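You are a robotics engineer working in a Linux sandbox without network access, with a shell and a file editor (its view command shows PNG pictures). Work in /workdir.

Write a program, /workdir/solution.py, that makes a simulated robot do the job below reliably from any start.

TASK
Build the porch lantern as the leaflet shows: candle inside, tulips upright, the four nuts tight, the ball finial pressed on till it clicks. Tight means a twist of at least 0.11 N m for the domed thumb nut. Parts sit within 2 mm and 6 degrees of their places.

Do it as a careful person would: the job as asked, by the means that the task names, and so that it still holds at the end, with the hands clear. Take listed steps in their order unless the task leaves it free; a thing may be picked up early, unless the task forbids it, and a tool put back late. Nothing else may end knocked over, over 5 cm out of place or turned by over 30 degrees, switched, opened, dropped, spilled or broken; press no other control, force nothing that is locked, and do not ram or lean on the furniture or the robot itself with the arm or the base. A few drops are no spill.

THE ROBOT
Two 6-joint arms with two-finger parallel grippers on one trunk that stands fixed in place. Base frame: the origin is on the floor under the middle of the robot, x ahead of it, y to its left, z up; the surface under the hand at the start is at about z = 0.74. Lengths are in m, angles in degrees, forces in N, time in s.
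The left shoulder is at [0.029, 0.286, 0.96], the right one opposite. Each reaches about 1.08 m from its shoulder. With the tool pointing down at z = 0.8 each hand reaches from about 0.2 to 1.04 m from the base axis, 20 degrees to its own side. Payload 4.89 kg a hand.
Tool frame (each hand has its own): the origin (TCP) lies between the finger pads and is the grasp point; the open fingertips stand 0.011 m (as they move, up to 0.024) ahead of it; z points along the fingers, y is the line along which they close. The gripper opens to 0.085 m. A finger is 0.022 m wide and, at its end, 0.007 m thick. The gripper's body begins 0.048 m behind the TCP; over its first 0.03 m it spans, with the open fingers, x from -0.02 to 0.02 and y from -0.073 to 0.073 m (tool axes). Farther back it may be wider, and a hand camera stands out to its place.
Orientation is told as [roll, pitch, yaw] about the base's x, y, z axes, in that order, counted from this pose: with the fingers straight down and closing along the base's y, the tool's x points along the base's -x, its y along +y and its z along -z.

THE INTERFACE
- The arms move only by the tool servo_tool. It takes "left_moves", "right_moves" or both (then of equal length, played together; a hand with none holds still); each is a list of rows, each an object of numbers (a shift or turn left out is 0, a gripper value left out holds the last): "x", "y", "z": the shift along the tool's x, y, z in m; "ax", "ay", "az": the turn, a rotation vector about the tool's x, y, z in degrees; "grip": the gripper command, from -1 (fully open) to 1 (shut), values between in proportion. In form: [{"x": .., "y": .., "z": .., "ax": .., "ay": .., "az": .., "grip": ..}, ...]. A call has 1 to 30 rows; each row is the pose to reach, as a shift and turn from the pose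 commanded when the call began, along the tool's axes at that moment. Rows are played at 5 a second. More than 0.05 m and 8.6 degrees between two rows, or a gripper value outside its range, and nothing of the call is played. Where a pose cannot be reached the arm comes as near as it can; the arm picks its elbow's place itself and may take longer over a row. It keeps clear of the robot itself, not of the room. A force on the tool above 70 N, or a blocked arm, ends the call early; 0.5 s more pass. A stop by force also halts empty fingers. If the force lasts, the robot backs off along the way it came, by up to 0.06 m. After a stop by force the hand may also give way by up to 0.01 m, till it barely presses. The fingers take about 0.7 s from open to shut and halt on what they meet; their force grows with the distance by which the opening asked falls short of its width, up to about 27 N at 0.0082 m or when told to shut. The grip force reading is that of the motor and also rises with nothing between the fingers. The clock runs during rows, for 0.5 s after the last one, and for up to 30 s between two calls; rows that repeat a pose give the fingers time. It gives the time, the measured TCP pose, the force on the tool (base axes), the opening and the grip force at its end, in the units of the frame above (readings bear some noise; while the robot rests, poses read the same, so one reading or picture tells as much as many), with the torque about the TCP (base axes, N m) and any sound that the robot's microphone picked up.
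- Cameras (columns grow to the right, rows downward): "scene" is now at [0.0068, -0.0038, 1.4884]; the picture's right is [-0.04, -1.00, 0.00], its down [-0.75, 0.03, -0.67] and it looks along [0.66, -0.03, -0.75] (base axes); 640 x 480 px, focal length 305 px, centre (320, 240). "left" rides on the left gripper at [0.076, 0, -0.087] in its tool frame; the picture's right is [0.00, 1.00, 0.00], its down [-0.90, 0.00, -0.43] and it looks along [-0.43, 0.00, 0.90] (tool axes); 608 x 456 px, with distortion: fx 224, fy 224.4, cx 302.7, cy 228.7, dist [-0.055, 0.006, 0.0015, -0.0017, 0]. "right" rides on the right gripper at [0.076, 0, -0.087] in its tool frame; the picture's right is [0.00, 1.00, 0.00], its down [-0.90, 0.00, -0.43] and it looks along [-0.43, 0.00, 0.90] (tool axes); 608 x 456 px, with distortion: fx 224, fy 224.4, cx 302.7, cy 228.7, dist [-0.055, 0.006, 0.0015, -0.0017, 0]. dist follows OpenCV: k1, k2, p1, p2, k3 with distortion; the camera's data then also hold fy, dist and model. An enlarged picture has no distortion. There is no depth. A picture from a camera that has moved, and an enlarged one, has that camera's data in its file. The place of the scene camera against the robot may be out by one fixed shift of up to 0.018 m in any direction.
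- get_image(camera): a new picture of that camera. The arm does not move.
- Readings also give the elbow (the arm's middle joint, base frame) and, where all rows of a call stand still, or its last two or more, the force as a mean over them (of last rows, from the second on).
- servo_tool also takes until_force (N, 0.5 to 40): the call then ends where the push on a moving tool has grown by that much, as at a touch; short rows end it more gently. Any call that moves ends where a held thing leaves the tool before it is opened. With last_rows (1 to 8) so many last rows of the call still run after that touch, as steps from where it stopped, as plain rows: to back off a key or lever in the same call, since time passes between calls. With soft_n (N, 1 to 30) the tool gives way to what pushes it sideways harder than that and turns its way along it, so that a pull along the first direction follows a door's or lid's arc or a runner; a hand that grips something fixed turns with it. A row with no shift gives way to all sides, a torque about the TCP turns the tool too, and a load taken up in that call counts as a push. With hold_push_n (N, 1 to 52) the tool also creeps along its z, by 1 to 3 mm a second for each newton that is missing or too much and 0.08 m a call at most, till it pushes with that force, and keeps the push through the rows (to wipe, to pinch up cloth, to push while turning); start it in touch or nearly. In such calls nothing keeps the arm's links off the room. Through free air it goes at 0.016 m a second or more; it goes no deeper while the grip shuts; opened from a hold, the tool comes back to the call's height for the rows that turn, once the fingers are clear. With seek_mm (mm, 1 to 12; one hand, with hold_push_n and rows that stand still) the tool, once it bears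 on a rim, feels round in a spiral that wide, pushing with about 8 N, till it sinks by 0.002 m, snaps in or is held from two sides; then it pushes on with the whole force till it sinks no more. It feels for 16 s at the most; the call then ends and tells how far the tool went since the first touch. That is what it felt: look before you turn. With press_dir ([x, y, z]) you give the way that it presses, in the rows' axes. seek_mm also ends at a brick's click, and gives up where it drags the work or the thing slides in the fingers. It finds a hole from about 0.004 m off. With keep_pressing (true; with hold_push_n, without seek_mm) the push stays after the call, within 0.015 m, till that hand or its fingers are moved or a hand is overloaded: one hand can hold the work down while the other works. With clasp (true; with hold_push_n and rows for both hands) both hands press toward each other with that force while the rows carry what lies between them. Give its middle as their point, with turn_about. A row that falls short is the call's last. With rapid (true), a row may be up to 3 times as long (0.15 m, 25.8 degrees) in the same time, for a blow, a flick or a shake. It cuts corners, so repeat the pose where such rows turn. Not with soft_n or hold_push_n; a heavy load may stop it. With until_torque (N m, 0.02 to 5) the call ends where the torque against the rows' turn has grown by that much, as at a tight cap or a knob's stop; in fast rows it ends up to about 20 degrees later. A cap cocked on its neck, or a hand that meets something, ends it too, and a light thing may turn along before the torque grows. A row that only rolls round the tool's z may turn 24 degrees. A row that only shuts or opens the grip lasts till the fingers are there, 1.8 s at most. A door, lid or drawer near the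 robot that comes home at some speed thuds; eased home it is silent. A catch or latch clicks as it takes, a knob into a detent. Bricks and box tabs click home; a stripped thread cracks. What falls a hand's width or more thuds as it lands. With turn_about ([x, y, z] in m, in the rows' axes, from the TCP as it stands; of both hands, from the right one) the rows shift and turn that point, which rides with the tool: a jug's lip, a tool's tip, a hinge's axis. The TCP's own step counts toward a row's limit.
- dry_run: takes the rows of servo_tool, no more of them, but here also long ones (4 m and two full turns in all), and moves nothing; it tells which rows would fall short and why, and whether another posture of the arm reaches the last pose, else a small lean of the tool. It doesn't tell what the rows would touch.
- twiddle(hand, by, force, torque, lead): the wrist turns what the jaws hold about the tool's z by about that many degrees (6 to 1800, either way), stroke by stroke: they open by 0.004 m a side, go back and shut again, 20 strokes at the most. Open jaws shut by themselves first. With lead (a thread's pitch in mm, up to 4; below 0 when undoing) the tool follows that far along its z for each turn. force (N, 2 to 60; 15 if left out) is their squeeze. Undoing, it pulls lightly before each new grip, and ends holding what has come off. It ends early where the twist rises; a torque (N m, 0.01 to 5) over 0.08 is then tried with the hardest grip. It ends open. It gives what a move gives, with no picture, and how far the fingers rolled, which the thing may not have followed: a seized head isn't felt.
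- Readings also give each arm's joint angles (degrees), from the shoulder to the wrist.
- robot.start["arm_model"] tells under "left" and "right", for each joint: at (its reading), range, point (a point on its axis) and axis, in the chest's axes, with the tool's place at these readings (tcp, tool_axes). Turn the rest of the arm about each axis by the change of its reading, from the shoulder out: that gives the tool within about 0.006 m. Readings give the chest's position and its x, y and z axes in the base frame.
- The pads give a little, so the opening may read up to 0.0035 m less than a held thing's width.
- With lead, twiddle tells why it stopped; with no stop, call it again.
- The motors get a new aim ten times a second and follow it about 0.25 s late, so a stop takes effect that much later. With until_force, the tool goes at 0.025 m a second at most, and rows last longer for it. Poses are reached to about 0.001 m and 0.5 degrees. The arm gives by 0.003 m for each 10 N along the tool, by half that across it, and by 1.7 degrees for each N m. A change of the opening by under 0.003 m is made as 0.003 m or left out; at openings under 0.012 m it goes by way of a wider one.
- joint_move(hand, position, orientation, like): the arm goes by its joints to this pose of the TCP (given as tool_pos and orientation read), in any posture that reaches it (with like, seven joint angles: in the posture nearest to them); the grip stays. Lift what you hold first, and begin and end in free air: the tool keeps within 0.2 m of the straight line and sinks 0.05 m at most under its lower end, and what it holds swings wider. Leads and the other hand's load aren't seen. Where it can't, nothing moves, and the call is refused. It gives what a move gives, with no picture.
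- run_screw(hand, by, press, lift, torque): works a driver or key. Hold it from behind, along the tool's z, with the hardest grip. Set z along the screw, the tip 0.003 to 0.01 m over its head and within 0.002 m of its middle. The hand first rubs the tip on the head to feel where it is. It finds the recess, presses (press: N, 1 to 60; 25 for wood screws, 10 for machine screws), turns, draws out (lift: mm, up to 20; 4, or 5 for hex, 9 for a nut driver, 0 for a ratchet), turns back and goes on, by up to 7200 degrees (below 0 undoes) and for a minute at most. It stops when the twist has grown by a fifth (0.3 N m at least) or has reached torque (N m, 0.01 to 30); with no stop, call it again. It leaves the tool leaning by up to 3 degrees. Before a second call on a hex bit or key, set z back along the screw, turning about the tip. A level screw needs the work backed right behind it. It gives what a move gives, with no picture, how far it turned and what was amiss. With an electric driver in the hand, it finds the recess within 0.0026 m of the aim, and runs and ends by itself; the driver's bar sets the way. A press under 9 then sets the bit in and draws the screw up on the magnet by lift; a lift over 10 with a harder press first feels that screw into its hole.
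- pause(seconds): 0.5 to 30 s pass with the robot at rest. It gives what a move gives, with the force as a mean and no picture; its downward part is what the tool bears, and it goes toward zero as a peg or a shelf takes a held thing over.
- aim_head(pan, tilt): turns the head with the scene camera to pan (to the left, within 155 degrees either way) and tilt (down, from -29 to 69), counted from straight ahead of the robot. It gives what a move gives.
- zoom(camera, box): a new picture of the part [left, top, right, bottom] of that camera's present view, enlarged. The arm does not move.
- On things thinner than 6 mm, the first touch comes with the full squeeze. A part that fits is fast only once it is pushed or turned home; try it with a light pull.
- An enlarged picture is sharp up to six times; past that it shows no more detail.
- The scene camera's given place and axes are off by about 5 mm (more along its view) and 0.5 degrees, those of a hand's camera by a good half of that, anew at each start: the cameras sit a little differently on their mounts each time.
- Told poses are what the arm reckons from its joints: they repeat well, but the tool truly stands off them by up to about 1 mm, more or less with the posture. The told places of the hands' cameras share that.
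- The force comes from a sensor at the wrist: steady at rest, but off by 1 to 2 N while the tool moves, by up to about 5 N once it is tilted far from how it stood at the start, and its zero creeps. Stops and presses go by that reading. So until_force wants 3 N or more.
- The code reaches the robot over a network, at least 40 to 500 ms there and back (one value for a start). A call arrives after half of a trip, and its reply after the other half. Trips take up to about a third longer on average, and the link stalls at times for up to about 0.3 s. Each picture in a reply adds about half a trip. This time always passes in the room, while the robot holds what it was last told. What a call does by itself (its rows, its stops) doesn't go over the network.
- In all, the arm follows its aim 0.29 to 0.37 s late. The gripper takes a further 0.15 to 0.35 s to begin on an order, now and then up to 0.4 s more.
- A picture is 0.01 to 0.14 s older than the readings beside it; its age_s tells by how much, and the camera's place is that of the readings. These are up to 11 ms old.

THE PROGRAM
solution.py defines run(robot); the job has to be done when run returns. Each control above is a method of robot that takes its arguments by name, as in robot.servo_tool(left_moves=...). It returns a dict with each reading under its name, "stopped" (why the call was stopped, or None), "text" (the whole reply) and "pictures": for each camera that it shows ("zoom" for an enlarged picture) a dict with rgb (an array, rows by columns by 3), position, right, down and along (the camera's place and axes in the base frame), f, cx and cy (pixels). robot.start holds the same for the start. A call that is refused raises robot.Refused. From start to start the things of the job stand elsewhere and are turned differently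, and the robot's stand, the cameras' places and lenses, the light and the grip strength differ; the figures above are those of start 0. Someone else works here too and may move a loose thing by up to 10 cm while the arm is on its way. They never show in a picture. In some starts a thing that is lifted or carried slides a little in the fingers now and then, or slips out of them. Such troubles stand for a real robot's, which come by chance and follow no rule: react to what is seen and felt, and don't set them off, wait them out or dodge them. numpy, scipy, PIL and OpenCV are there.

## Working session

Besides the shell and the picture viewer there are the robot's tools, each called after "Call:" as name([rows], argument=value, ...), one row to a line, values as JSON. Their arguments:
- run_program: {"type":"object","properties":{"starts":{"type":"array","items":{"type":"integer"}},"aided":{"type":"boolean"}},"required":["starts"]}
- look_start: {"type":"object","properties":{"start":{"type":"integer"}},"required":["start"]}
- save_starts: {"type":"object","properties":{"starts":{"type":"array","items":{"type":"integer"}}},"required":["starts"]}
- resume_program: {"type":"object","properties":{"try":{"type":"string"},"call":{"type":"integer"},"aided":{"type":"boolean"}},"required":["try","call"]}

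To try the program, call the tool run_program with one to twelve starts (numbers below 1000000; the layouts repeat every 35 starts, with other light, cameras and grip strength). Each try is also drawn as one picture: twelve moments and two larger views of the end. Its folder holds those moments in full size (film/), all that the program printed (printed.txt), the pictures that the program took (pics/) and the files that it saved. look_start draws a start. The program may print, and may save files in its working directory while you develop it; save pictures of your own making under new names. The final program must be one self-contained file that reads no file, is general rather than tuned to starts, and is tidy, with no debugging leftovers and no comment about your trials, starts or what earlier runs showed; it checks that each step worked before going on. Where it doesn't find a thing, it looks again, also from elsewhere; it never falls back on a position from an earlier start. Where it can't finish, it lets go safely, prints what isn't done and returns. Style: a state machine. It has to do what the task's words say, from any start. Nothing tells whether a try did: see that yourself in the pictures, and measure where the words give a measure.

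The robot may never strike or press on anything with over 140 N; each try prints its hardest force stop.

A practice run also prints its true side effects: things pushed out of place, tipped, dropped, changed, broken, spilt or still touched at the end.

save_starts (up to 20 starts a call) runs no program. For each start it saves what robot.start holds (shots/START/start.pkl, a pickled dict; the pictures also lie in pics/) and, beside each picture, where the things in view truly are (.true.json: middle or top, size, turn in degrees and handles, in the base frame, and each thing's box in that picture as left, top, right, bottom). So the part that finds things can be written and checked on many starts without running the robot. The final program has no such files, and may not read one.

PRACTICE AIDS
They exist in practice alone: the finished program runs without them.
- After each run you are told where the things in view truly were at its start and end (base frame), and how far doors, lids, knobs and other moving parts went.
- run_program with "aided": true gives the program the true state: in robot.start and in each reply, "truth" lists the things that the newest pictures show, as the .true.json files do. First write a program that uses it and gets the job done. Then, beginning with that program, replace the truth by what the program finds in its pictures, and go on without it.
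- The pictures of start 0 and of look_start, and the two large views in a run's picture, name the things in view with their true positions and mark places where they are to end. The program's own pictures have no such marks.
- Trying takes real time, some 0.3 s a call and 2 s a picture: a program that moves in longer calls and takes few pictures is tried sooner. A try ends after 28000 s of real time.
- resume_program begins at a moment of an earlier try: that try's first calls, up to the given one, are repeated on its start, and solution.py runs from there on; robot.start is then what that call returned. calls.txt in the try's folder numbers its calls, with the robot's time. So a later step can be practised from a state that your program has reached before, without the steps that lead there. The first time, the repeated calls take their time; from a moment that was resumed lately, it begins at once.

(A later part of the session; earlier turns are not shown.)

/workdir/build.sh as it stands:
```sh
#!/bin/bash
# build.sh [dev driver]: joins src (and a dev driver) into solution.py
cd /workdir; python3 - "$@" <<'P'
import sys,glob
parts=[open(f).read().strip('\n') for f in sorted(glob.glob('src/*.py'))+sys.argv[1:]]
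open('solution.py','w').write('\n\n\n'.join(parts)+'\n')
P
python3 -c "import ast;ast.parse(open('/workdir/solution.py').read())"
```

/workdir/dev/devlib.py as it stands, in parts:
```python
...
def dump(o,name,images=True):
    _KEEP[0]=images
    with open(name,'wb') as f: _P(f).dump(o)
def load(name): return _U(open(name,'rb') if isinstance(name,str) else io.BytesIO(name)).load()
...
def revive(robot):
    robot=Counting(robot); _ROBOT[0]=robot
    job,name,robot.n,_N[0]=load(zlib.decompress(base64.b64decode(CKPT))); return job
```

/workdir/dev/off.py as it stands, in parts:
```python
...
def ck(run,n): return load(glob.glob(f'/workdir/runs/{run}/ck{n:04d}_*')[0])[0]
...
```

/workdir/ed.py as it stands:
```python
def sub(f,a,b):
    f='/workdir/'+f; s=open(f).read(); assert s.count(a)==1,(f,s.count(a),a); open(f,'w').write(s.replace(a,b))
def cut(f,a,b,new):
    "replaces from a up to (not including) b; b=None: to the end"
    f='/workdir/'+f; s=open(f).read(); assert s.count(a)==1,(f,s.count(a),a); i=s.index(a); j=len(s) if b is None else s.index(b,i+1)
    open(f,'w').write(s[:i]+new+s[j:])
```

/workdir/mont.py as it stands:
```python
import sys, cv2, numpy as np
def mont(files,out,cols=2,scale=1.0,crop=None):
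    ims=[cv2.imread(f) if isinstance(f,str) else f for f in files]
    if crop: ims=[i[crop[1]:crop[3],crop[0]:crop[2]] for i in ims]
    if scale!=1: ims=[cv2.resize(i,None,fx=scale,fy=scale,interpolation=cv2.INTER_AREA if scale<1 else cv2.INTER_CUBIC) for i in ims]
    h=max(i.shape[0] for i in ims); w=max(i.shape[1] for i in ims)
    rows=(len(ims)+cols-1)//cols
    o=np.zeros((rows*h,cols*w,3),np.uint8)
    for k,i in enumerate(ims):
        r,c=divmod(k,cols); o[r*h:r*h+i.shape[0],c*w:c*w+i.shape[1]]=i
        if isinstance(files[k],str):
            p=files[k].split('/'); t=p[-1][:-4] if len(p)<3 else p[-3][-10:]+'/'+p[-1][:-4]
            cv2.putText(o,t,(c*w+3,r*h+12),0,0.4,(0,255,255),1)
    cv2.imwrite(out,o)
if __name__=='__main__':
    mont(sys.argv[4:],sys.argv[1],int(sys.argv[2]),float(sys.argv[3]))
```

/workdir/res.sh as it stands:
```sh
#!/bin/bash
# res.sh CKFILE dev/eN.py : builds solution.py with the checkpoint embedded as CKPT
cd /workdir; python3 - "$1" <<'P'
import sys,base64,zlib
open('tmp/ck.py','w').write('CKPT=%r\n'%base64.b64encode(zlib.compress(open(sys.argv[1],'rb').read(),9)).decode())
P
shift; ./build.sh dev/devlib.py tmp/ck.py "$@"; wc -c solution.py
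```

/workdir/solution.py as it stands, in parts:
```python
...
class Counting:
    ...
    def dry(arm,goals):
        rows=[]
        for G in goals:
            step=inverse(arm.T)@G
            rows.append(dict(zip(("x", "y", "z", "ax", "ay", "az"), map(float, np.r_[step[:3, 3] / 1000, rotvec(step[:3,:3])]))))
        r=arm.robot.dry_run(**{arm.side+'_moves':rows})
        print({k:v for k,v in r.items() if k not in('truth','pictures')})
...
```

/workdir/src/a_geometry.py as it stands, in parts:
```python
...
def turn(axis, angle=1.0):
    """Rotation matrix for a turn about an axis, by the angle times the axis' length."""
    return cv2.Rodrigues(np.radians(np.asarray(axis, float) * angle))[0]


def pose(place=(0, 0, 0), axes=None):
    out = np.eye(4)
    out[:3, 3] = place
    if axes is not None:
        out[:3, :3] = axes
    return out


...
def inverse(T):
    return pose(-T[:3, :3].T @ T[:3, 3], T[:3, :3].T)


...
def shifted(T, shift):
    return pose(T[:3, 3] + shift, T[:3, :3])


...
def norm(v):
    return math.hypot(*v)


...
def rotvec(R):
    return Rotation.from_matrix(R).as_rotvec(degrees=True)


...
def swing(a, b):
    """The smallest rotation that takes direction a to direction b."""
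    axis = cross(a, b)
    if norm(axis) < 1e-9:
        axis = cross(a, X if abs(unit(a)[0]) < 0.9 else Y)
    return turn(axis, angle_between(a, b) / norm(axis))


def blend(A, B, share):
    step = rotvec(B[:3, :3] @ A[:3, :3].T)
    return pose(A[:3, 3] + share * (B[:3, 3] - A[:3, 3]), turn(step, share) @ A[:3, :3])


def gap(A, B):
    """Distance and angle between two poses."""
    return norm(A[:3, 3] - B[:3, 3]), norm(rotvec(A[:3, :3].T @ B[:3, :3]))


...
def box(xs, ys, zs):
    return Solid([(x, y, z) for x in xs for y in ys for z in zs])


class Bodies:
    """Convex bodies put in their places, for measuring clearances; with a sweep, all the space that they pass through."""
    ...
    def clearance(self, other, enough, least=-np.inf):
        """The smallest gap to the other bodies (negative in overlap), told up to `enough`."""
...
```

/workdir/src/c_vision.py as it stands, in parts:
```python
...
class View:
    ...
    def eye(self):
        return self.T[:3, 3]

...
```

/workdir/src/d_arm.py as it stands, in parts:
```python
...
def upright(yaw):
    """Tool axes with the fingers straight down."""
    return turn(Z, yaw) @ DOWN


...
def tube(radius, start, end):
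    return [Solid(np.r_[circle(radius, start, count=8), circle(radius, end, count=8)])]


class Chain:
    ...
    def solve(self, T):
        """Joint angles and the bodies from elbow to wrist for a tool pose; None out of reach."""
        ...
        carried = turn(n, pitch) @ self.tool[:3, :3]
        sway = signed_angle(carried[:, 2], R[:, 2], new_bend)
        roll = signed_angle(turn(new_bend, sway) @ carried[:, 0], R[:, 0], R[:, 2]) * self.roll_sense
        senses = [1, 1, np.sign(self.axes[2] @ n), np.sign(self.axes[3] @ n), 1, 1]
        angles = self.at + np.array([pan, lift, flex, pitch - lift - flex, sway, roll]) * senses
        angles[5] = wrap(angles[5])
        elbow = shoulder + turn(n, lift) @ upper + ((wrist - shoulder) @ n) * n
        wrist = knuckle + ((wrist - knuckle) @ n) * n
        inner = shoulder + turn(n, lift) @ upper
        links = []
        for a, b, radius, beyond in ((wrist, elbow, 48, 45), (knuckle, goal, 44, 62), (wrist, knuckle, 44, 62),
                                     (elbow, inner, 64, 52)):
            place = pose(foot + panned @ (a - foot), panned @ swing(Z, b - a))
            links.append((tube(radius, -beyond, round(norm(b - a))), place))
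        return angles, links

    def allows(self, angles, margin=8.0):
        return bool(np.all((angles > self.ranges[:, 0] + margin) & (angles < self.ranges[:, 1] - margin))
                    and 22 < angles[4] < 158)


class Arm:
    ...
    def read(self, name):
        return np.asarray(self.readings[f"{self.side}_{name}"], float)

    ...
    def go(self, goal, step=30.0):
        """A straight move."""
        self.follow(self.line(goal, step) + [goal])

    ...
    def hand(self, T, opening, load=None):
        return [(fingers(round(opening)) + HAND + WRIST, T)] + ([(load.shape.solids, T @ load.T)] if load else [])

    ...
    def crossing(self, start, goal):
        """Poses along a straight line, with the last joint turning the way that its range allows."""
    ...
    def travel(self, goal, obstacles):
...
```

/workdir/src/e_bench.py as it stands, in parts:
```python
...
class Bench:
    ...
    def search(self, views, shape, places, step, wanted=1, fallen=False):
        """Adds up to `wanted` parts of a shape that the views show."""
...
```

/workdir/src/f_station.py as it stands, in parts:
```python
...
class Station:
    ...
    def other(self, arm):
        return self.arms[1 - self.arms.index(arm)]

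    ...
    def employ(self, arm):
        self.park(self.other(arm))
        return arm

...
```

View /workdir/runs/016_start13/film.png

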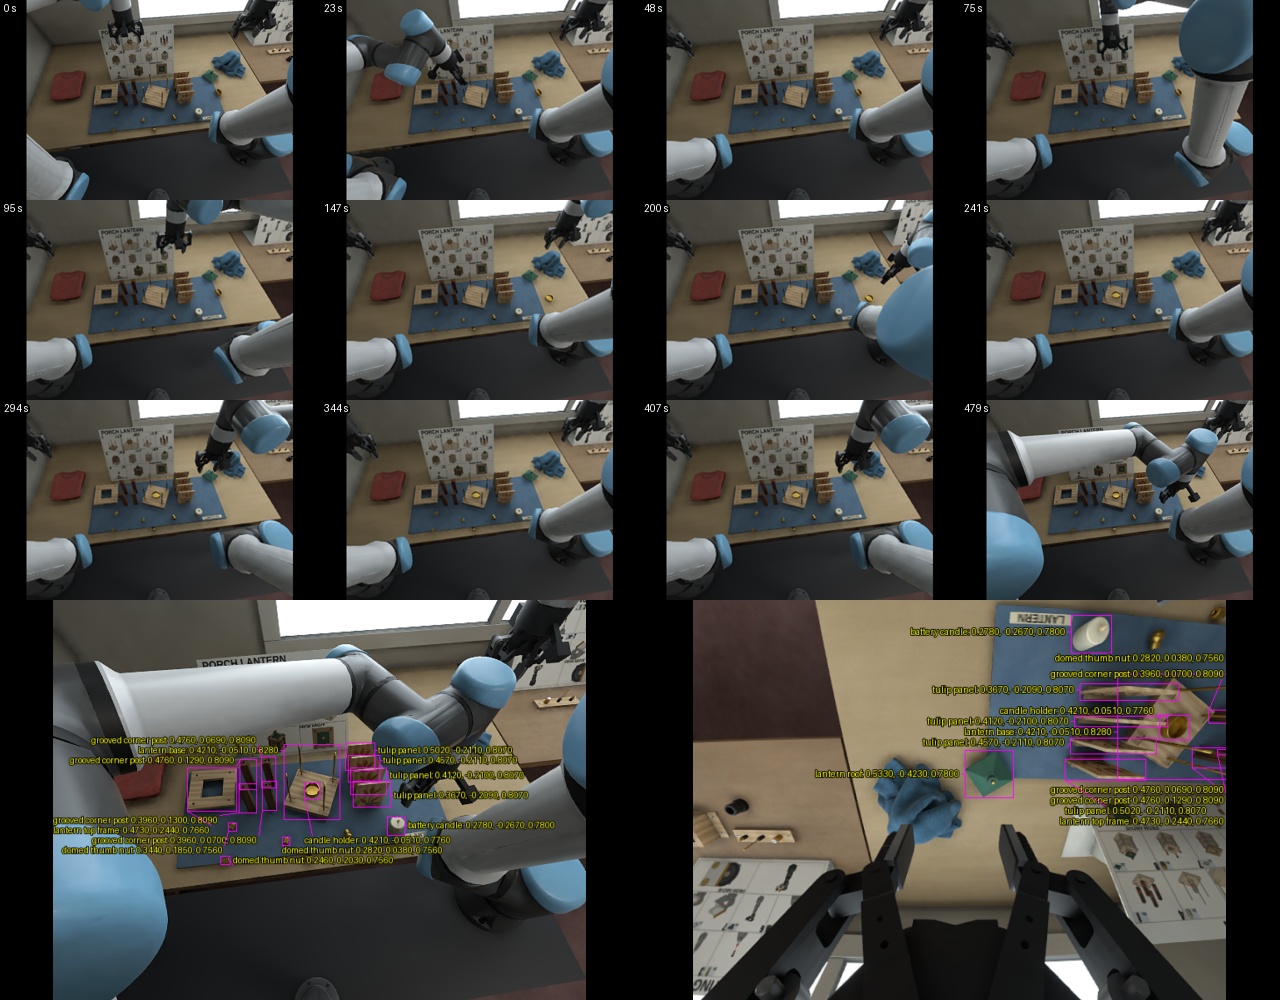

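```bash
cd /workdir; python3 - <<'E'
import pickle,numpy as np
s=pickle.load(open('shots/13/start.pkl','rb'))
m=s['arm_model']['left']
for k in m: print(k,m[k])
E
cat tr2.py | head -30
```

```text
at [23.83, 16.24, 0.0, 84.83, 101.07, 89.99, 23.87]
range [[-170.0, 170.0], [-95.0, 112.0], [0.0, 0.0], [2.0, 164.0], [-66.0, 273.0], [-170.0, 170.0], [-175.0, 175.0]]
point [[0.06, 0.42, 0.0], [0.0042, 0.2938, 0.0], [0.0042, 0.2938, 0.0], [0.1659, 0.3656, 0.408], [0.5178, 0.2101, 0.3327], [0.4665, 0.094, 0.3327], [0.558, 0.0536, 0.2327]]
axis [[0.0, 0.0, -1.0], [0.404, 0.9148, 0.0], [0.0, 0.0, 0.0], [0.404, 0.9148, 0.0], [-0.404, -0.9148, 0.0], [0.9148, -0.404, -0.0002], [0.0003, 0.0001, 1.0]]
slides [False, False, False, False, False, False, False]
tcp [0.5579, 0.0535, 0.0907]
tool_axes [[-1.0, -0.0007, 0.0003], [-0.0007, 1.0, -0.0001], [-0.0003, -0.0001, -1.0]]
import json,sys,pickle,numpy as np
for s in sys.argv[1:]:
    seen={}
    for c in ('scene','left','right'):
        for t in json.load(open(f'shots/{s}/pics/000_{c}.true.json'))['things']:
            seen[(t['name'],tuple(t['centre']))]=t
    T=list(seen.values())
    fr=[t for t in T if 'frame' in t['name']][0]
    o=np.array(fr['centre'][:2]); a=np.radians(fr['yaw']+90)
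    R=np.array([[np.cos(a),np.sin(a)],[-np.sin(a),np.cos(a)]])
    out=[]
    for t in sorted(T,key=lambda t:t['name']):
        n=t['name'].split()[-1]
        if n in('frame',): continue
        if n in ('post','panel') and s!='0': continue
        p=R@(np.array(t['centre'][:2])-o)*1000
        out.append(f"{n} {p[0]:.0f},{p[1]:.0f}"+(f" z{t['centre'][2]}" if t['centre'][2] not in(.78,.758,.756,.828) else '')+(f" y{t['yaw']:.0f}" if n in('base','nut','finial') else '')+(f" t{t['tilt']}" if t['tilt'] not in(0,90) else ''))
    print(s,'frame',fr['centre'],fr['yaw'],len([t for t in T if 'post' in t['name'] or 'panel' in t['name']]),'|','; '.join(out))
```

```bash
cd /workdir; cat > dev/e10.py <<'E'
def run(robot):
    job=revive(robot); st=job.station; rng=np.random.default_rng(0); out=[]
    for arm in st.arms:
        st.employ(arm)
        arm.go(shifted(arm.T,0*Z))
        st.travel(arm,pose((480,arm.sign*200,1080),upright(0)))
        n=0
        while n<450:
            p=np.array((rng.uniform(170,480),arm.sign*rng.uniform(-380,560),rng.uniform(770,1000)))
            a=rng.uniform(0,2*np.pi); lean=rng.choice((0,0,15,30,45,55))
            T=pose(p,turn((np.cos(a),np.sin(a),0),lean)@upright(rng.uniform(-180,180)))
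            s=arm.chain.solve(T)
            if s is None or not arm.chain.allows(s[0],2): continue
            mid=pose((480,p[1],p[2]+100),T[:3,:3])
            way=arm.crossing(arm.T,mid)
            if way is None: continue
            goals=way[::-4][::-1]+[T]
            rows=[]
            for G in goals:
                step=inverse(arm.T)@G
                rows.append(dict(zip(("x", "y", "z", "ax", "ay", "az"), map(float, np.r_[step[:3, 3] / 1000, rotvec(step[:3,:3])]))))
            try: r=arm.robot.dry_run(**{arm.side+'_moves':rows})['text']
            except robot.Refused as e: r='REF '+str(e)
            out.append((arm.side,goals,r,st.other(arm).T)); n+=1
    dump(out,'dry.pkl')
E
./res.sh runs/016_start13/ck0088_choose.pkl dev/e10.py
```

```text
108672 solution.py
```

Call:
resume_program(try="016_start13", call=88, aided=true)

```text
start 13: the program ran to its end; ended at 341 s after 906 calls; force stops 0; side effects: none; picture: runs/018_start13/film.png
truly, at the start (base frame, m): lantern base middle [0.421, -0.051, 0.828], turned -114.0 degrees; candle holder middle [0.402, -0.434, 0.757], turned 3.0 degrees; battery candle middle [0.278, -0.267, 0.78], turned -5.0 degrees; grooved corner post middle [0.396, 0.07, 0.809], turned -91.0 degrees; tulip panel middle [0.367, -0.209, 0.807], turned -91.0 degrees; grooved corner post middle [0.476, 0.069, 0.809], turned -91.0 degrees; tulip panel middle [0.412, -0.21, 0.807], turned -91.0 degrees; grooved corner post middle [0.396, 0.13, 0.809], turned -1.0 degrees; tulip panel middle [0.457, -0.211, 0.807], turned -91.0 degrees; grooved corner post middle [0.476, 0.129, 0.809], turned -1.0 degrees; tulip panel middle [0.502, -0.211, 0.807], turned -91.0 degrees; lantern top frame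 middle [0.473, 0.244, 0.766], turned -91.0 degrees; lantern roof middle [0.533, -0.423, 0.78], turned 33.0 degrees; domed thumb nut middle [0.282, 0.038, 0.756], turned 73.0 degrees; domed thumb nut middle [0.246, 0.203, 0.756], turned 24.0 degrees; domed thumb nut middle [0.344, 0.185, 0.756], turned 60.0 degrees
truly, at the end (base frame, m): lantern base middle [0.421, -0.051, 0.828], turned -114.0 degrees; candle holder middle [0.421, -0.051, 0.776], turned 86.0 degrees; battery candle middle [0.278, -0.267, 0.78], turned -5.0 degrees; grooved corner post middle [0.396, 0.07, 0.809], turned -91.0 degrees; tulip panel middle [0.367, -0.209, 0.807], turned -91.0 degrees; grooved corner post middle [0.476, 0.069, 0.809], turned -91.0 degrees; tulip panel middle [0.412, -0.21, 0.807], turned -91.0 degrees; grooved corner post middle [0.396, 0.13, 0.809], turned -1.0 degrees; tulip panel middle [0.457, -0.211, 0.807], turned -91.0 degrees; grooved corner post middle [0.476, 0.129, 0.809], turned -1.0 degrees; tulip panel middle [0.502, -0.211, 0.807], turned -91.0 degrees; lantern top frame middle [0.473, 0.244, 0.766], turned -91.0 degrees; lantern roof middle [0.533, -0.423, 0.78], turned 33.0 degrees; domed thumb nut middle [0.282, 0.038, 0.756], turned 73.0 degrees; domed thumb nut middle [0.246, 0.203, 0.756], turned 24.0 degrees; domed thumb nut middle [0.344, 0.185, 0.756], turned 60.0 degrees
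```

```bash
cd /workdir; cat > tmp/p.py <<'E'
exec(open('dev/off.py').read())
import re,collections
job=ck('016_start13',88); st=job.station
D=load('runs/018_start13/dry.pkl')
c=collections.Counter(re.sub(r'[\d.]+','N',r)[:110] for s,g,r,o in D)
for k,v in c.most_common(14): print(v,k)
for a in st.arms: print(a.chain.points, a.home[:3,3])
E
python3 tmp/p.py
```

```text
743 every row is in reach
28 left hand would fall short: row N (row N: the arm would meet the other arm; short by N m and N degrees; no cle
25 left hand would fall short: row N, N (row N: joint N at its end (N is at the shoulder); short by N m and N deg
22 right hand would fall short: row N, N (row N: joint N at its end (N is at the shoulder); short by N m and N de
21 right hand would fall short: row N (row N: the arm would meet the robot's body; short by N m and N degrees; no
15 right hand would fall short: row N (row N: the arm would meet the other arm; short by N m and N degrees; no cl
14 left hand would fall short: row N (row N: the arm would meet the robot's body; short by N m and N degrees; no 
7 right hand would fall short: row N, N, N (row N: joint N at its end (N is at the shoulder); short by N m and N
7 right hand would fall short: row N, N (row N: the arm would meet the other arm; short by N m and N degrees; an
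6 left hand would fall short: row N (row N: joint N at its end (N is at the shoulder); short by N m and N degree
5 left hand would fall short: row N, N, N (row N: joint N at its end (N is at the shoulder); short by N m and N 
4 right hand would fall short: row N, N (row N: the arm would meet the other arm; short by N m and N degrees; no
2 right hand would fall short: row N (row N: the arm would meet the other arm; short by N m and N degrees; anoth
1 right hand would fall short: row N (row N: joint N at its end (N is at the shoulder); short by N m and N degre
[[  59.93  420.02  960.  ]
 [   4.18  293.8   960.  ]
 [ 165.85  365.67 1368.  ]
 [ 517.82  210.31 1292.7 ]
 [ 466.56   94.19 1292.7 ]
 [ 558.08   53.82 1192.7 ]] [ 480.    406.03 1078.83]
[[  60.27 -419.98  960.  ]
 [ 116.52 -293.95  960.  ]
 [  -6.15 -382.7  1378.2 ]
 [ 348.42 -540.86 1324.3 ]
 [ 400.17 -424.84 1324.3 ]
 [ 491.59 -465.6  1224.4 ]] [ 480.   -493.97 1079.01]
```

```bash
cd /workdir; python3 - <<'E'
from ed import *
cut('src/d_arm.py','''        inner = shoulder + turn(n, lift) @ upper
''','''    def allows(''','''        inner = shoulder + turn(n, lift) @ upper
        links = []
        for a, b, radius, beyond in ((knuckle, goal, 44, 62), (wrist, knuckle, 44, 62), (wrist, elbow, 48, 45),
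                                     (elbow, inner, 64, 52), (shoulder, inner, 50, 0), (shoulder, foot, 62, 62)):
            place = pose(foot + panned @ (a - foot), panned @ swing(Z, b - a))
            links.append((tube(radius, -beyond, round(norm(b - a))), place))
        return angles, links

''')
E
cat > tmp/p.py <<'E'
exec(open('dev/off.py').read())
import re,collections
job=ck('016_start13',88); st=job.station
D=load('runs/018_start13/dry.pkl')
res=[]
for s,g,r,o in D:
    arm=st.arms[s=='right']; oth=st.other(arm)
    kind='ok' if 'every' in r else 'joint' if 'joint' in r else 'other' if 'other arm' in r else 'body'
    T=g[-1]
    if kind!='ok':
        m=re.search(r'short by ([\d.]+) m',r); rows=[int(x) for x in re.match(r'.*?row ([\d, ]+) \(',r).group(1).split(',')]
        if kind=='joint':
            if len(res)%8==0: print(r[:150],len(g),arm.chain.solve(T)[0])
            continue
        if rows[0]!=len(g): continue
        T=blend(g[-1],g[-2],1000*float(m.group(1))/gap(g[-1],g[-2])[0])
    sol=arm.chain.solve(T)
    col=lambda a:[(tube(75,-400,70),pose(a.chain.points[0]))]
    far=Bodies(arm.hand(T,85)+sol[1][:2]); allb=Bodies(arm.hand(T,85)+sol[1][:3])
    own=[far.clearance(Bodies([b]),200) for b in sol[1][4:]+col(arm)]
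    fo=Bodies(sol[1][2:3]).clearance(Bodies(col(arm)+sol[1][5:]),200)
    ot=allb.clearance(Bodies(oth.hand(o,85)+oth.chain.solve(o)[1]+col(oth)),200)
    res.append((kind,own,fo,ot,T[:3,3],sol[0]))
for k in ('body','other'):
    print(k)
    for r in [r for r in res if r[0]==k][:22]: print(np.array(r[1]).round(),round(r[2]),round(r[3]),r[4].round(),r[5].round())
ok=[r for r in res if r[0]=='ok']
print('ok own',np.sort([r[1] for r in ok],axis=0)[:12].T.round(),np.sort([r[2] for r in ok])[:12].round()); print('ok other',np.sort([r[3] for r in ok])[:22].round())
E
python3 tmp/p.py
```

```text
left hand would fall short: row 7, 8, 9 (row 7: joint 6 at its end (1 is at the shoulder); short by 0.008 m and 38.0 degrees; another posture of the a 9 [  48.31   35.13  101.74  136.88   90.   -163.12]
left hand would fall short: row 8 (row 8: joint 6 at its end (1 is at the shoulder); short by 0.151 m and 1.0 degrees; no clear posture reaches the la 8 [  74.6    23.78   91.54  105.71  118.55 -169.85]
left hand would fall short: row 7, 8 (row 7: joint 6 at its end (1 is at the shoulder); short by 0.007 m and 42.0 degrees; another posture of the arm  8 [  55.03   32.66   98.88  119.44  117.66 -128.76]
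left hand would fall short: row 7, 8 (row 7: joint 6 at its end (1 is at the shoulder); short by 0.009 m and 50.0 degrees; another posture of the arm  8 [-88.31   5.17 146.77 106.96  90.84 103.  ]
left hand would fall short: row 10 (row 10: joint 6 at its end (1 is at the shoulder); short by 0.206 m and 1.0 degrees; another posture of the arm re 10 [-53.91  -7.31 123.76  63.76 108.82 172.45]
right hand would fall short: row 7, 8, 9 (row 7: joint 6 at its end (1 is at the shoulder); short by 0.006 m and 30.0 degrees; another posture of the  9 [  49.79   16.67  115.76  154.65   69.3  -162.64]
right hand would fall short: row 7, 8 (row 7: joint 6 at its end (1 is at the shoulder); short by 0.004 m and 27.0 degrees; another posture of the arm 8 [  35.13   -2.82  115.13  112.31   90.   -148.83]
right hand would fall short: row 7, 8 (row 7: joint 6 at its end (1 is at the shoulder); short by 0.007 m and 31.0 degrees; another posture of the arm 8 [  54.38   33.18   73.35  106.53   90.   -146.33]
right hand would fall short: row 7, 8 (row 7: joint 6 at its end (1 is at the shoulder); short by 0.006 m and 36.0 degrees; another posture of the arm 8 [  50.73   14.14  129.53  156.68   82.47 -129.19]
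body
[21. 22. 10.] 6 200 [303. 457. 828.] [-42. -23. 159. 136.  90.  78.]
[53. 22. 64.] 72 200 [215. 405. 866.] [-39. -26. 149.  94.  96. 140.]
[41. 26. 70.] 122 200 [225. 323. 883.] [-22. -11. 141.  85.  86.  61.]
[27. 34. 38.] 24 200 [183. 150. 817.] [ 61.   6. 158. 177. 117.  76.]
[168. 200. 200.] 171 119 [210. -61. 780.] [ 52.  23. 133. 166.  80.  92.]
[200 200 200] 200 27 [ 202. -203.  797.] [ 49.  37. 105. 132.  46. 111.]
[124. 121. 133.] 115 200 [216. 153. 797.] [ 35.   4. 142. 132.  91. -57.]
[192. 200. 191.] 192 200 [213. 186. 812.] [ 45.  17. 127. 102. 108. 171.]
[23. 24. 26.] 15 200 [250. 529. 855.] [-68. -39. 159. 119.  90.  37.]
[33. 12. 75.] 74 200 [186. 208. 898.] [-14. -29. 149.  82.  65. 135.]
[200 200 200] 200 76 [211. -71. 794.] [ 54.  26. 112. 125.  83. 108.]
[36.  7. 61.] 59 200 [229. 299. 899.] [ -4. -49. 153. 104.  90.  33.]
[200 200 200] 200 31 [247. -98. 813.] [ 74.  34. 113. 147. 135. -43.]
[23. 27.  8.] 6 200 [363. 361. 938.] [ 11. -17. 159. 174. 124.  -0.]
[50. 20. 68.] 90 200 [ 223. -543.  926.] [-78. -52. 150.  98.  90.  84.]
[27. 19. 21.] 10 200 [ 467. -376.  877.] [-48.   1. 160. 161.  35. 110.]
[108. 104. 106.] 92 200 [ 208. -104.  808.] [ 42.   2. 146. 149.  90. -41.]
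[24. 20.  9.] 8 200 [ 294. -534.  807.] [-57. -13. 159. 146.  90. -76.]
[18. 25. 10.] 6 200 [ 272. -288.  822.] [ -16.  -24.  159.  126.   78. -128.]
[55. 27. 29.] 98 200 [ 237. -517.  933.] [-70. -53. 149.  96.  90. -45.]
[200 200 200] 200 58 [210. -72. 800.] [ 71.  28. 119. 109. 133. -38.]
[21. 29. 18.] 9 200 [ 259. -307.  846.] [  -6.  -33.  159.  125.   90. -129.]
other
[200 200 200] 200 -2 [ 275. -295.  921.] [ 63.  38.  71. 109.  90. 125.]
[200 200 200] 200 2 [ 304. -263.  863.] [ 60.  39.  79. 118.  90.  79.]
[200 200 200] 200 -3 [ 373. -317. 1005.] [ 70.  50.  47.  92. 135.  -2.]
[200 200 200] 200 10 [ 425. -296.  984.] [ 67.  46.  69. 134. 143. -51.]
[200 200 200] 200 16 [ 262. -227.  866.] [ 61.  33.  89. 122.  90. 126.]
[200 200 200] 200 -2 [ 424. -305.  816.] [ 66.  65.  45.  96. 133.  19.]
[200 200 200] 200 12 [ 373. -207.  810.] [ 66.  62.  50.  72. 132. -64.]
[200 200 200] 200 9 [ 284. -225.  930.] [ 60.  25.  97. 137.  93. 109.]
[200 200 200] 200 17 [ 275. -340.  913.] [ 61.  40.  73. 121.  78. 119.]
[200 200 200] 200 11 [ 440. -178.  888.] [ 62.  43.  91. 150. 143. -71.]
[200 200 200] 200 5 [ 283. -376.  794.] [ 65.  57.  57. 113.  90. -27.]
[200 200 200] 200 9 [ 198. -197. 1002.] [  65.   14.  100.  129.   91. -113.]
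[200 200 200] 200 7 [ 259. -225.  976.] [ 61.  26.  82. 108.  90.  13.]
[200 200 200] 200 -6 [ 202. -171.  826.] [ 64.  29. 104. 132.  90. 160.]
[200 200 200] 200 31 [ 259. -311.  997.] [ 65.  30.  78. 123.  90.   6.]
[200 200 200] 200 18 [ 295. -331.  993.] [ 63.  33. 100. 188.  91. 162.]
[200 200 200] 200 -11 [ 403. -247.  992.] [ 67.  39.  80. 136. 143. 116.]
[200 200 200] 200 18 [ 440. -354.  879.] [  66.   64.   41.  105.  135. -112.]
[200 200 200] 200 11 [285. -29. 793.] [ 64.  36. 103. 110. 126. -72.]
[200 200 200] 200 29 [ 256. -343.  982.] [ 62.  36.  69. 115.  79. -19.]
[200 200 200] 200 10 [ 264. -232.  931.] [ 61.  30.  84. 114.  90. -24.]
[200 200 200] 200 -4 [ 368. -257.  799.] [ 64.  51.  72. 119. 120. -66.]
ok own [[20. 22. 22. 24. 25. 26. 27. 27. 28. 29. 30. 31.]
 [ 3.  5.  5. 14. 17. 20. 21. 22. 22. 24. 24. 24.]
 [12. 13. 13. 14. 15. 16. 19. 20. 23. 24. 24. 25.]] [ 8. 10. 10. 11. 11. 12. 14. 15. 15. 18. 20. 20.]
ok other [-11.  -8.   3.   4.   6.   9.  10.  15.  15.  18.  19.  22.  22.  22.  23.  24.  24.  25.  26.  28.  28.  29.]
```

```bash
cd /workdir; cat >> tmp/p.py <<'E'
pts=[]
for s,g,r,o in D:
    arm=st.arms[s=='right']
    kind='ok' if 'every' in r else 'joint' if 'joint' in r else 'other' if 'other arm' in r else 'body'
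    T=g[-1]
    if kind in('joint','other'): continue
    if kind!='ok':
        m=re.search(r'short by ([\d.]+) m',r); rows=[int(x) for x in re.match(r'.*?row ([\d, ]+) \(',r).group(1).split(',')]
        if rows[0]!=len(g): continue
        T=blend(g[-1],g[-2],1000*float(m.group(1))/gap(g[-1],g[-2])[0])
    sol=arm.chain.solve(T)
    if kind=='body' and (sol[0][2]>157.5 or Bodies(arm.hand(T,85)+sol[1][:2]).clearance(Bodies(sol[1][4:]),200)<35): continue
    pts.append((kind,Bodies(arm.hand(T,85)+sol[1][:3]),T))
print('====')
for X0 in (130,150,170):
  for Z0 in (780,800,830):
    b=Bodies([([box((-300,X0),(-600,600),(0,Z0))],np.eye(4))])
    print(X0,Z0,'body',np.array([p[1].clearance(b,200) for p in pts if p[0]=='body']).round(),'ok',np.sort([p[1].clearance(b,200) for p in pts if p[0]=='ok'])[:6].round())
E
python3 tmp/p.py | sed -n '/====/,$p'
```

```text
====
130 780 body [25. 35. 30. 38. 32. 36. 22. 18. 28. 30. 25.] ok [19. 24. 25. 28. 33. 34.]
130 800 body [23. 29. 30. 28. 32. 22. 21.  2. 26. 30. 19.] ok [-1.  5. 10. 10. 14. 18.]
130 830 body [ 23.  24.  20.  19.  23.   4.   4. -18.  24.  16.   7.] ok [-26. -25. -15. -12. -11.  -6.]
150 780 body [18. 25. 18. 21. 20. 22. 17. 16. 15. 16. 20.] ok [14. 15. 19. 19. 19. 23.]
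150 800 body [ 3. 10. 10. 11. 12.  8.  2. -2.  6. 10.  5.] ok [-4. -1.  5.  8.  9. 10.]
150 830 body [  3.   4.   5.   2.   8. -13.   1. -30.   4.   3.  -1.] ok [-31. -25. -25. -22. -18. -12.]
170 780 body [-2. 21. 13. 10. 14. 12. 17.  3.  8. 16. 20.] ok [ 1.  6.  8. 10. 13. 14.]
170 800 body [ -3.   1.  -5.  -5.  -6.  -7.  -3. -12. -12.  -4.  -0.] ok [-8. -6. -5. -1. -1. -1.]
170 830 body [-17. -16. -10. -15.  -8. -27. -19. -32. -14. -10. -21.] ok [-35. -31. -26. -25. -22. -21.]
```

```bash
cd /workdir; grep -h SOUND runs/*/log.txt | sort | uniq -c | head; grep -ih "sound\|heard\|thud" runs/*/printed.txt | head -5; cat dev/t4.py; python3 tr2.py $(seq 0 24) | cut -c1-330
```

```text
from off import *
import time
for s in map(int,sys.argv[1:]):
    f=f'/workdir/tmp/S{s}.pkl'
    if not os.path.exists(f):
        S,views,cal=load(f'/workdir/runs/009_start{s}/survey.pkl'); b=S.bench; b.refine_mat(views)
        for sh in KIT: b.search(views,sh,b.everywhere(step_for(sh),-15 if sh in (FRAME,PANEL,POST) else 80),step_for(sh),b.missing(sh))
        b.surveyed=True; dump(S,f,False)
    S=load(f); b=S.bench
    for a in S.arms: a.home=pose((480,b.mat[1,3]+a.sign*400,1080),upright(0))
    for step in leaflet_order():
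        step=list(step)
        n=0
        while step and n<14:
            n+=1
            t=time.time(); sh=step[0].shape
            step.sort(key=lambda sl:-(b.base@sl.T)[0,3])
            plans=[]
            for th in [x for x in b.loose if x.shape is sh]:
                p=Planner(S,th).plan(S.arms,step[0])
                if p: plans.append(p)
                if p and sh in SMALL: break
            if not plans: print(s,sh.name,'NO PLAN'); break
            p=max(plans,key=lambda p:p.worth)
            sh in SMALL and print(s,sh.name,p.arm.side,'w',p.grip.width,'slot' if p.slot else 'stage',round(p.worth,1),desc(p.thing.T@p.grip.T).round(),desc(p.goal@p.grip.T).round(),round(time.time()-t,1),flush=True)
            if p.slot: b.loose.remove(p.thing); b.fitted.append(Thing(sh,p.slot.T)); step.remove(p.slot)
            else: p.thing.T=unspun(sh,p.goal)
0 frame [0.72, 0.305, 0.766] -90.0 8 | candle -212,-257; holder -182,-599; nut -224,-519 y-44; nut -63,-215 y-88; nut -142,-17 y61; post -75,-175 z0.809; post 5,-175 z0.809; post -75,-115 z0.809; post 5,-115 z0.809; base -105,-311 y87; roof -86,-667; panel -100,-455 z0.807; panel -55,-455 z0.807; panel -10,-455 z0.807; panel 35,
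1 frame [0.607, 0.349, 0.766] -89.0 8 | candle -183,-532; holder -88,-580; nut -165,9 y-105; nut -36,-117 y-28; nut -131,78 y82; base -38,-318 y91; roof -28,-690 z0.778 t10
2 frame [0.52, 0.252, 0.766] -90.0 8 | candle -231,-494; holder -121,-629; nut -224,20 y41; nut -131,-181 y-14; nut 93,-38 z0.748 y153; base -132,-305 y-19; roof 61,-613
3 frame [0.505, 0.368, 0.766] -89.0 8 | candle -212,-420; holder -163,-605; nut -214,-276 y-94; nut -208,-103 y58; nut 107,-62 z0.748 y91; base -36,-294 y-89; roof 21,-615
4 frame [0.563, 0.271, 0.766] -90.0 8 | candle -181,-554; holder 95,-653 z0.755 t17; nut -175,17 y-82; nut -180,-224 y-127; nut 51,-209 y90; base -11,-314 y80; roof 3,-618
5 frame [0.776, 0.344, 0.766] -91.0 8 | candle -226,-569; holder -48,-674; nut -200,-29 y-45; nut -132,-202 y-51; nut -93,7 y129; base 4,-298 y-76; roof 17,-591
6 frame [0.57, 0.355, 0.766] -90.0 8 | candle -201,-205; holder -133,-659; nut -132,-59 y-17; nut 77,-158 y-15; nut -207,-145 y174; base -35,-295 y-90; roof 77,-581
7 frame [0.726, 0.315, 0.766] -91.0 8 | candle -198,-546; holder -81,-651; nut 45,-188 y22; nut -199,-93 y71; nut -185,-217 y-120; base -39,-313 y19; roof 98,-591 z0.778 t10
8 frame [0.564, 0.244, 0.766] -90.0 8 | candle -191,-501; holder -125,-578; nut -199,-288 y-14; nut -204,25 y2; nut -227,-16 y-85; base -43,-310 y-164; roof -9,-633
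9 frame [0.52, 0.405, 0.766] -90.0 8 | candle -187,-237; holder -68,-629; nut 48,-178 y-33; nut -212,-312 y-57; nut 73,-139 y-13; base -35,-295 y-90; roof 47,-655
10 frame [0.473, 0.242, 0.766] -91.0 8 | candle -218,-353; holder -128,-593; nut -174,-45 y-85; nut -213,-162 y-16; nut -123,26 y-172; base -56,-278 y-14; roof 90,-665 z0.779 t11
11 frame [0.766, 0.334, 0.766] -91.0 8 | candle -197,-280; holder -115,-577; nut -143,-528 y-94; nut -126,-121 y37; nut -218,-162 y140; base -48,-308 y-162; roof 94,-663 z0.779 t16
12 frame [0.616, 0.376, 0.766] -90.0 8 | candle -139,-540; holder -173,-629; nut -162,5 y-44; nut -114,-177 y-64; nut -37,-201 y2; base -146,-288 y-92; roof 12,-635
13 frame [0.473, 0.244, 0.766] -91.0 8 | candle -186,-514; holder -59,-679 z0.757 t25; nut -187,-209 y73; nut -226,-45 y24; nut -128,-61 y60; base -47,-296 y-114; roof 72,-666
14 frame [0.56, 0.288, 0.766] -89.0 8 | candle -7,-554; holder -70,-651; nut -227,-132 y-120; nut -97,-0 y-44; nut 92,-36 z0.748 y-148; base -138,-304 y-100; roof -182,-608
15 frame [0.57, 0.405, 0.766] -90.0 8 | candle -204,-508; holder -162,-592; nut 72,-156 y-70; nut 7,-221 y-82; nut 96,-92 z0.747 y-5; base -61,-321 y-81; roof 91,-650 z0.779 t16
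16 frame [0.453, 0.37, 0.766] -88.0 8 | candle -195,-578; holder -47,-685 z0.755 t19; nut -157,-516 y-94; nut 63,-137 y22; nut -128,-112 y-157; base -11,-297 y148; roof 35,-656
17 frame [0.668, 0.266, 0.766] -90.0 8 | candle -218,-261; holder -89,-656; nut -156,-136 y-43; nut -224,-346 y-83; nut -115,-32 y-169; base -33,-295 y-90; roof 27,-657
18 frame [0.62, 0.405, 0.766] -90.0 8 | candle -222,-526; holder -152,-582; nut -240,-119 z0.748 y85; nut -167,0 y-100; nut -216,7 y-113; base -6,-284 y-78; roof -48,-687 z0.779 t14
19 frame [0.47, 0.355, 0.766] -90.0 8 | candle -253,-433 z0.775 t16; holder 8,-672; nut -172,17 y-39; nut -201,-179 y148; nut 60,-198 y-126; base -60,-290 y90; roof -125,-643
20 frame [0.714, 0.302, 0.766] -90.0 8 | candle -181,-186; holder -116,-663; nut 74,-218 y-14; nut -208,-325 y10; nut -205,-59 y-126; base -37,-295 y-90; roof 10,-633
21 frame [0.62, 0.247, 0.766] -90.0 8 | candle -210,-488; holder -144,-648; nut -107,38 y20; nut 47,-195 y63; nut -242,-375 z0.747 y-170; base 14,-310 y88; roof 48,-624
22 frame [0.67, 0.255, 0.766] -90.0 8 | candle -250,-229 z0.776 t18; holder -173,-585; nut -132,-500 y-53; nut -1,-237 y45; nut -122,-119 y80; base -116,-305 y180; roof 88,-617 z0.779 t12
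23 frame [0.47, 0.355, 0.766] -90.0 8 | candle -220,-568; holder -32,-619; nut -223,-205 y-40; nut -172,-89 y-23; nut -109,62 y-131; base -109,-303 y-80; roof 56,-670
24 frame [0.526, 0.332, 0.766] -91.0 8 | candle -214,-489; holder -132,-665; nut -198,-362 y27; nut -192,-3 y46; nut -205,-131 y-159; base -79,-295 y-112; roof 55,-652
```

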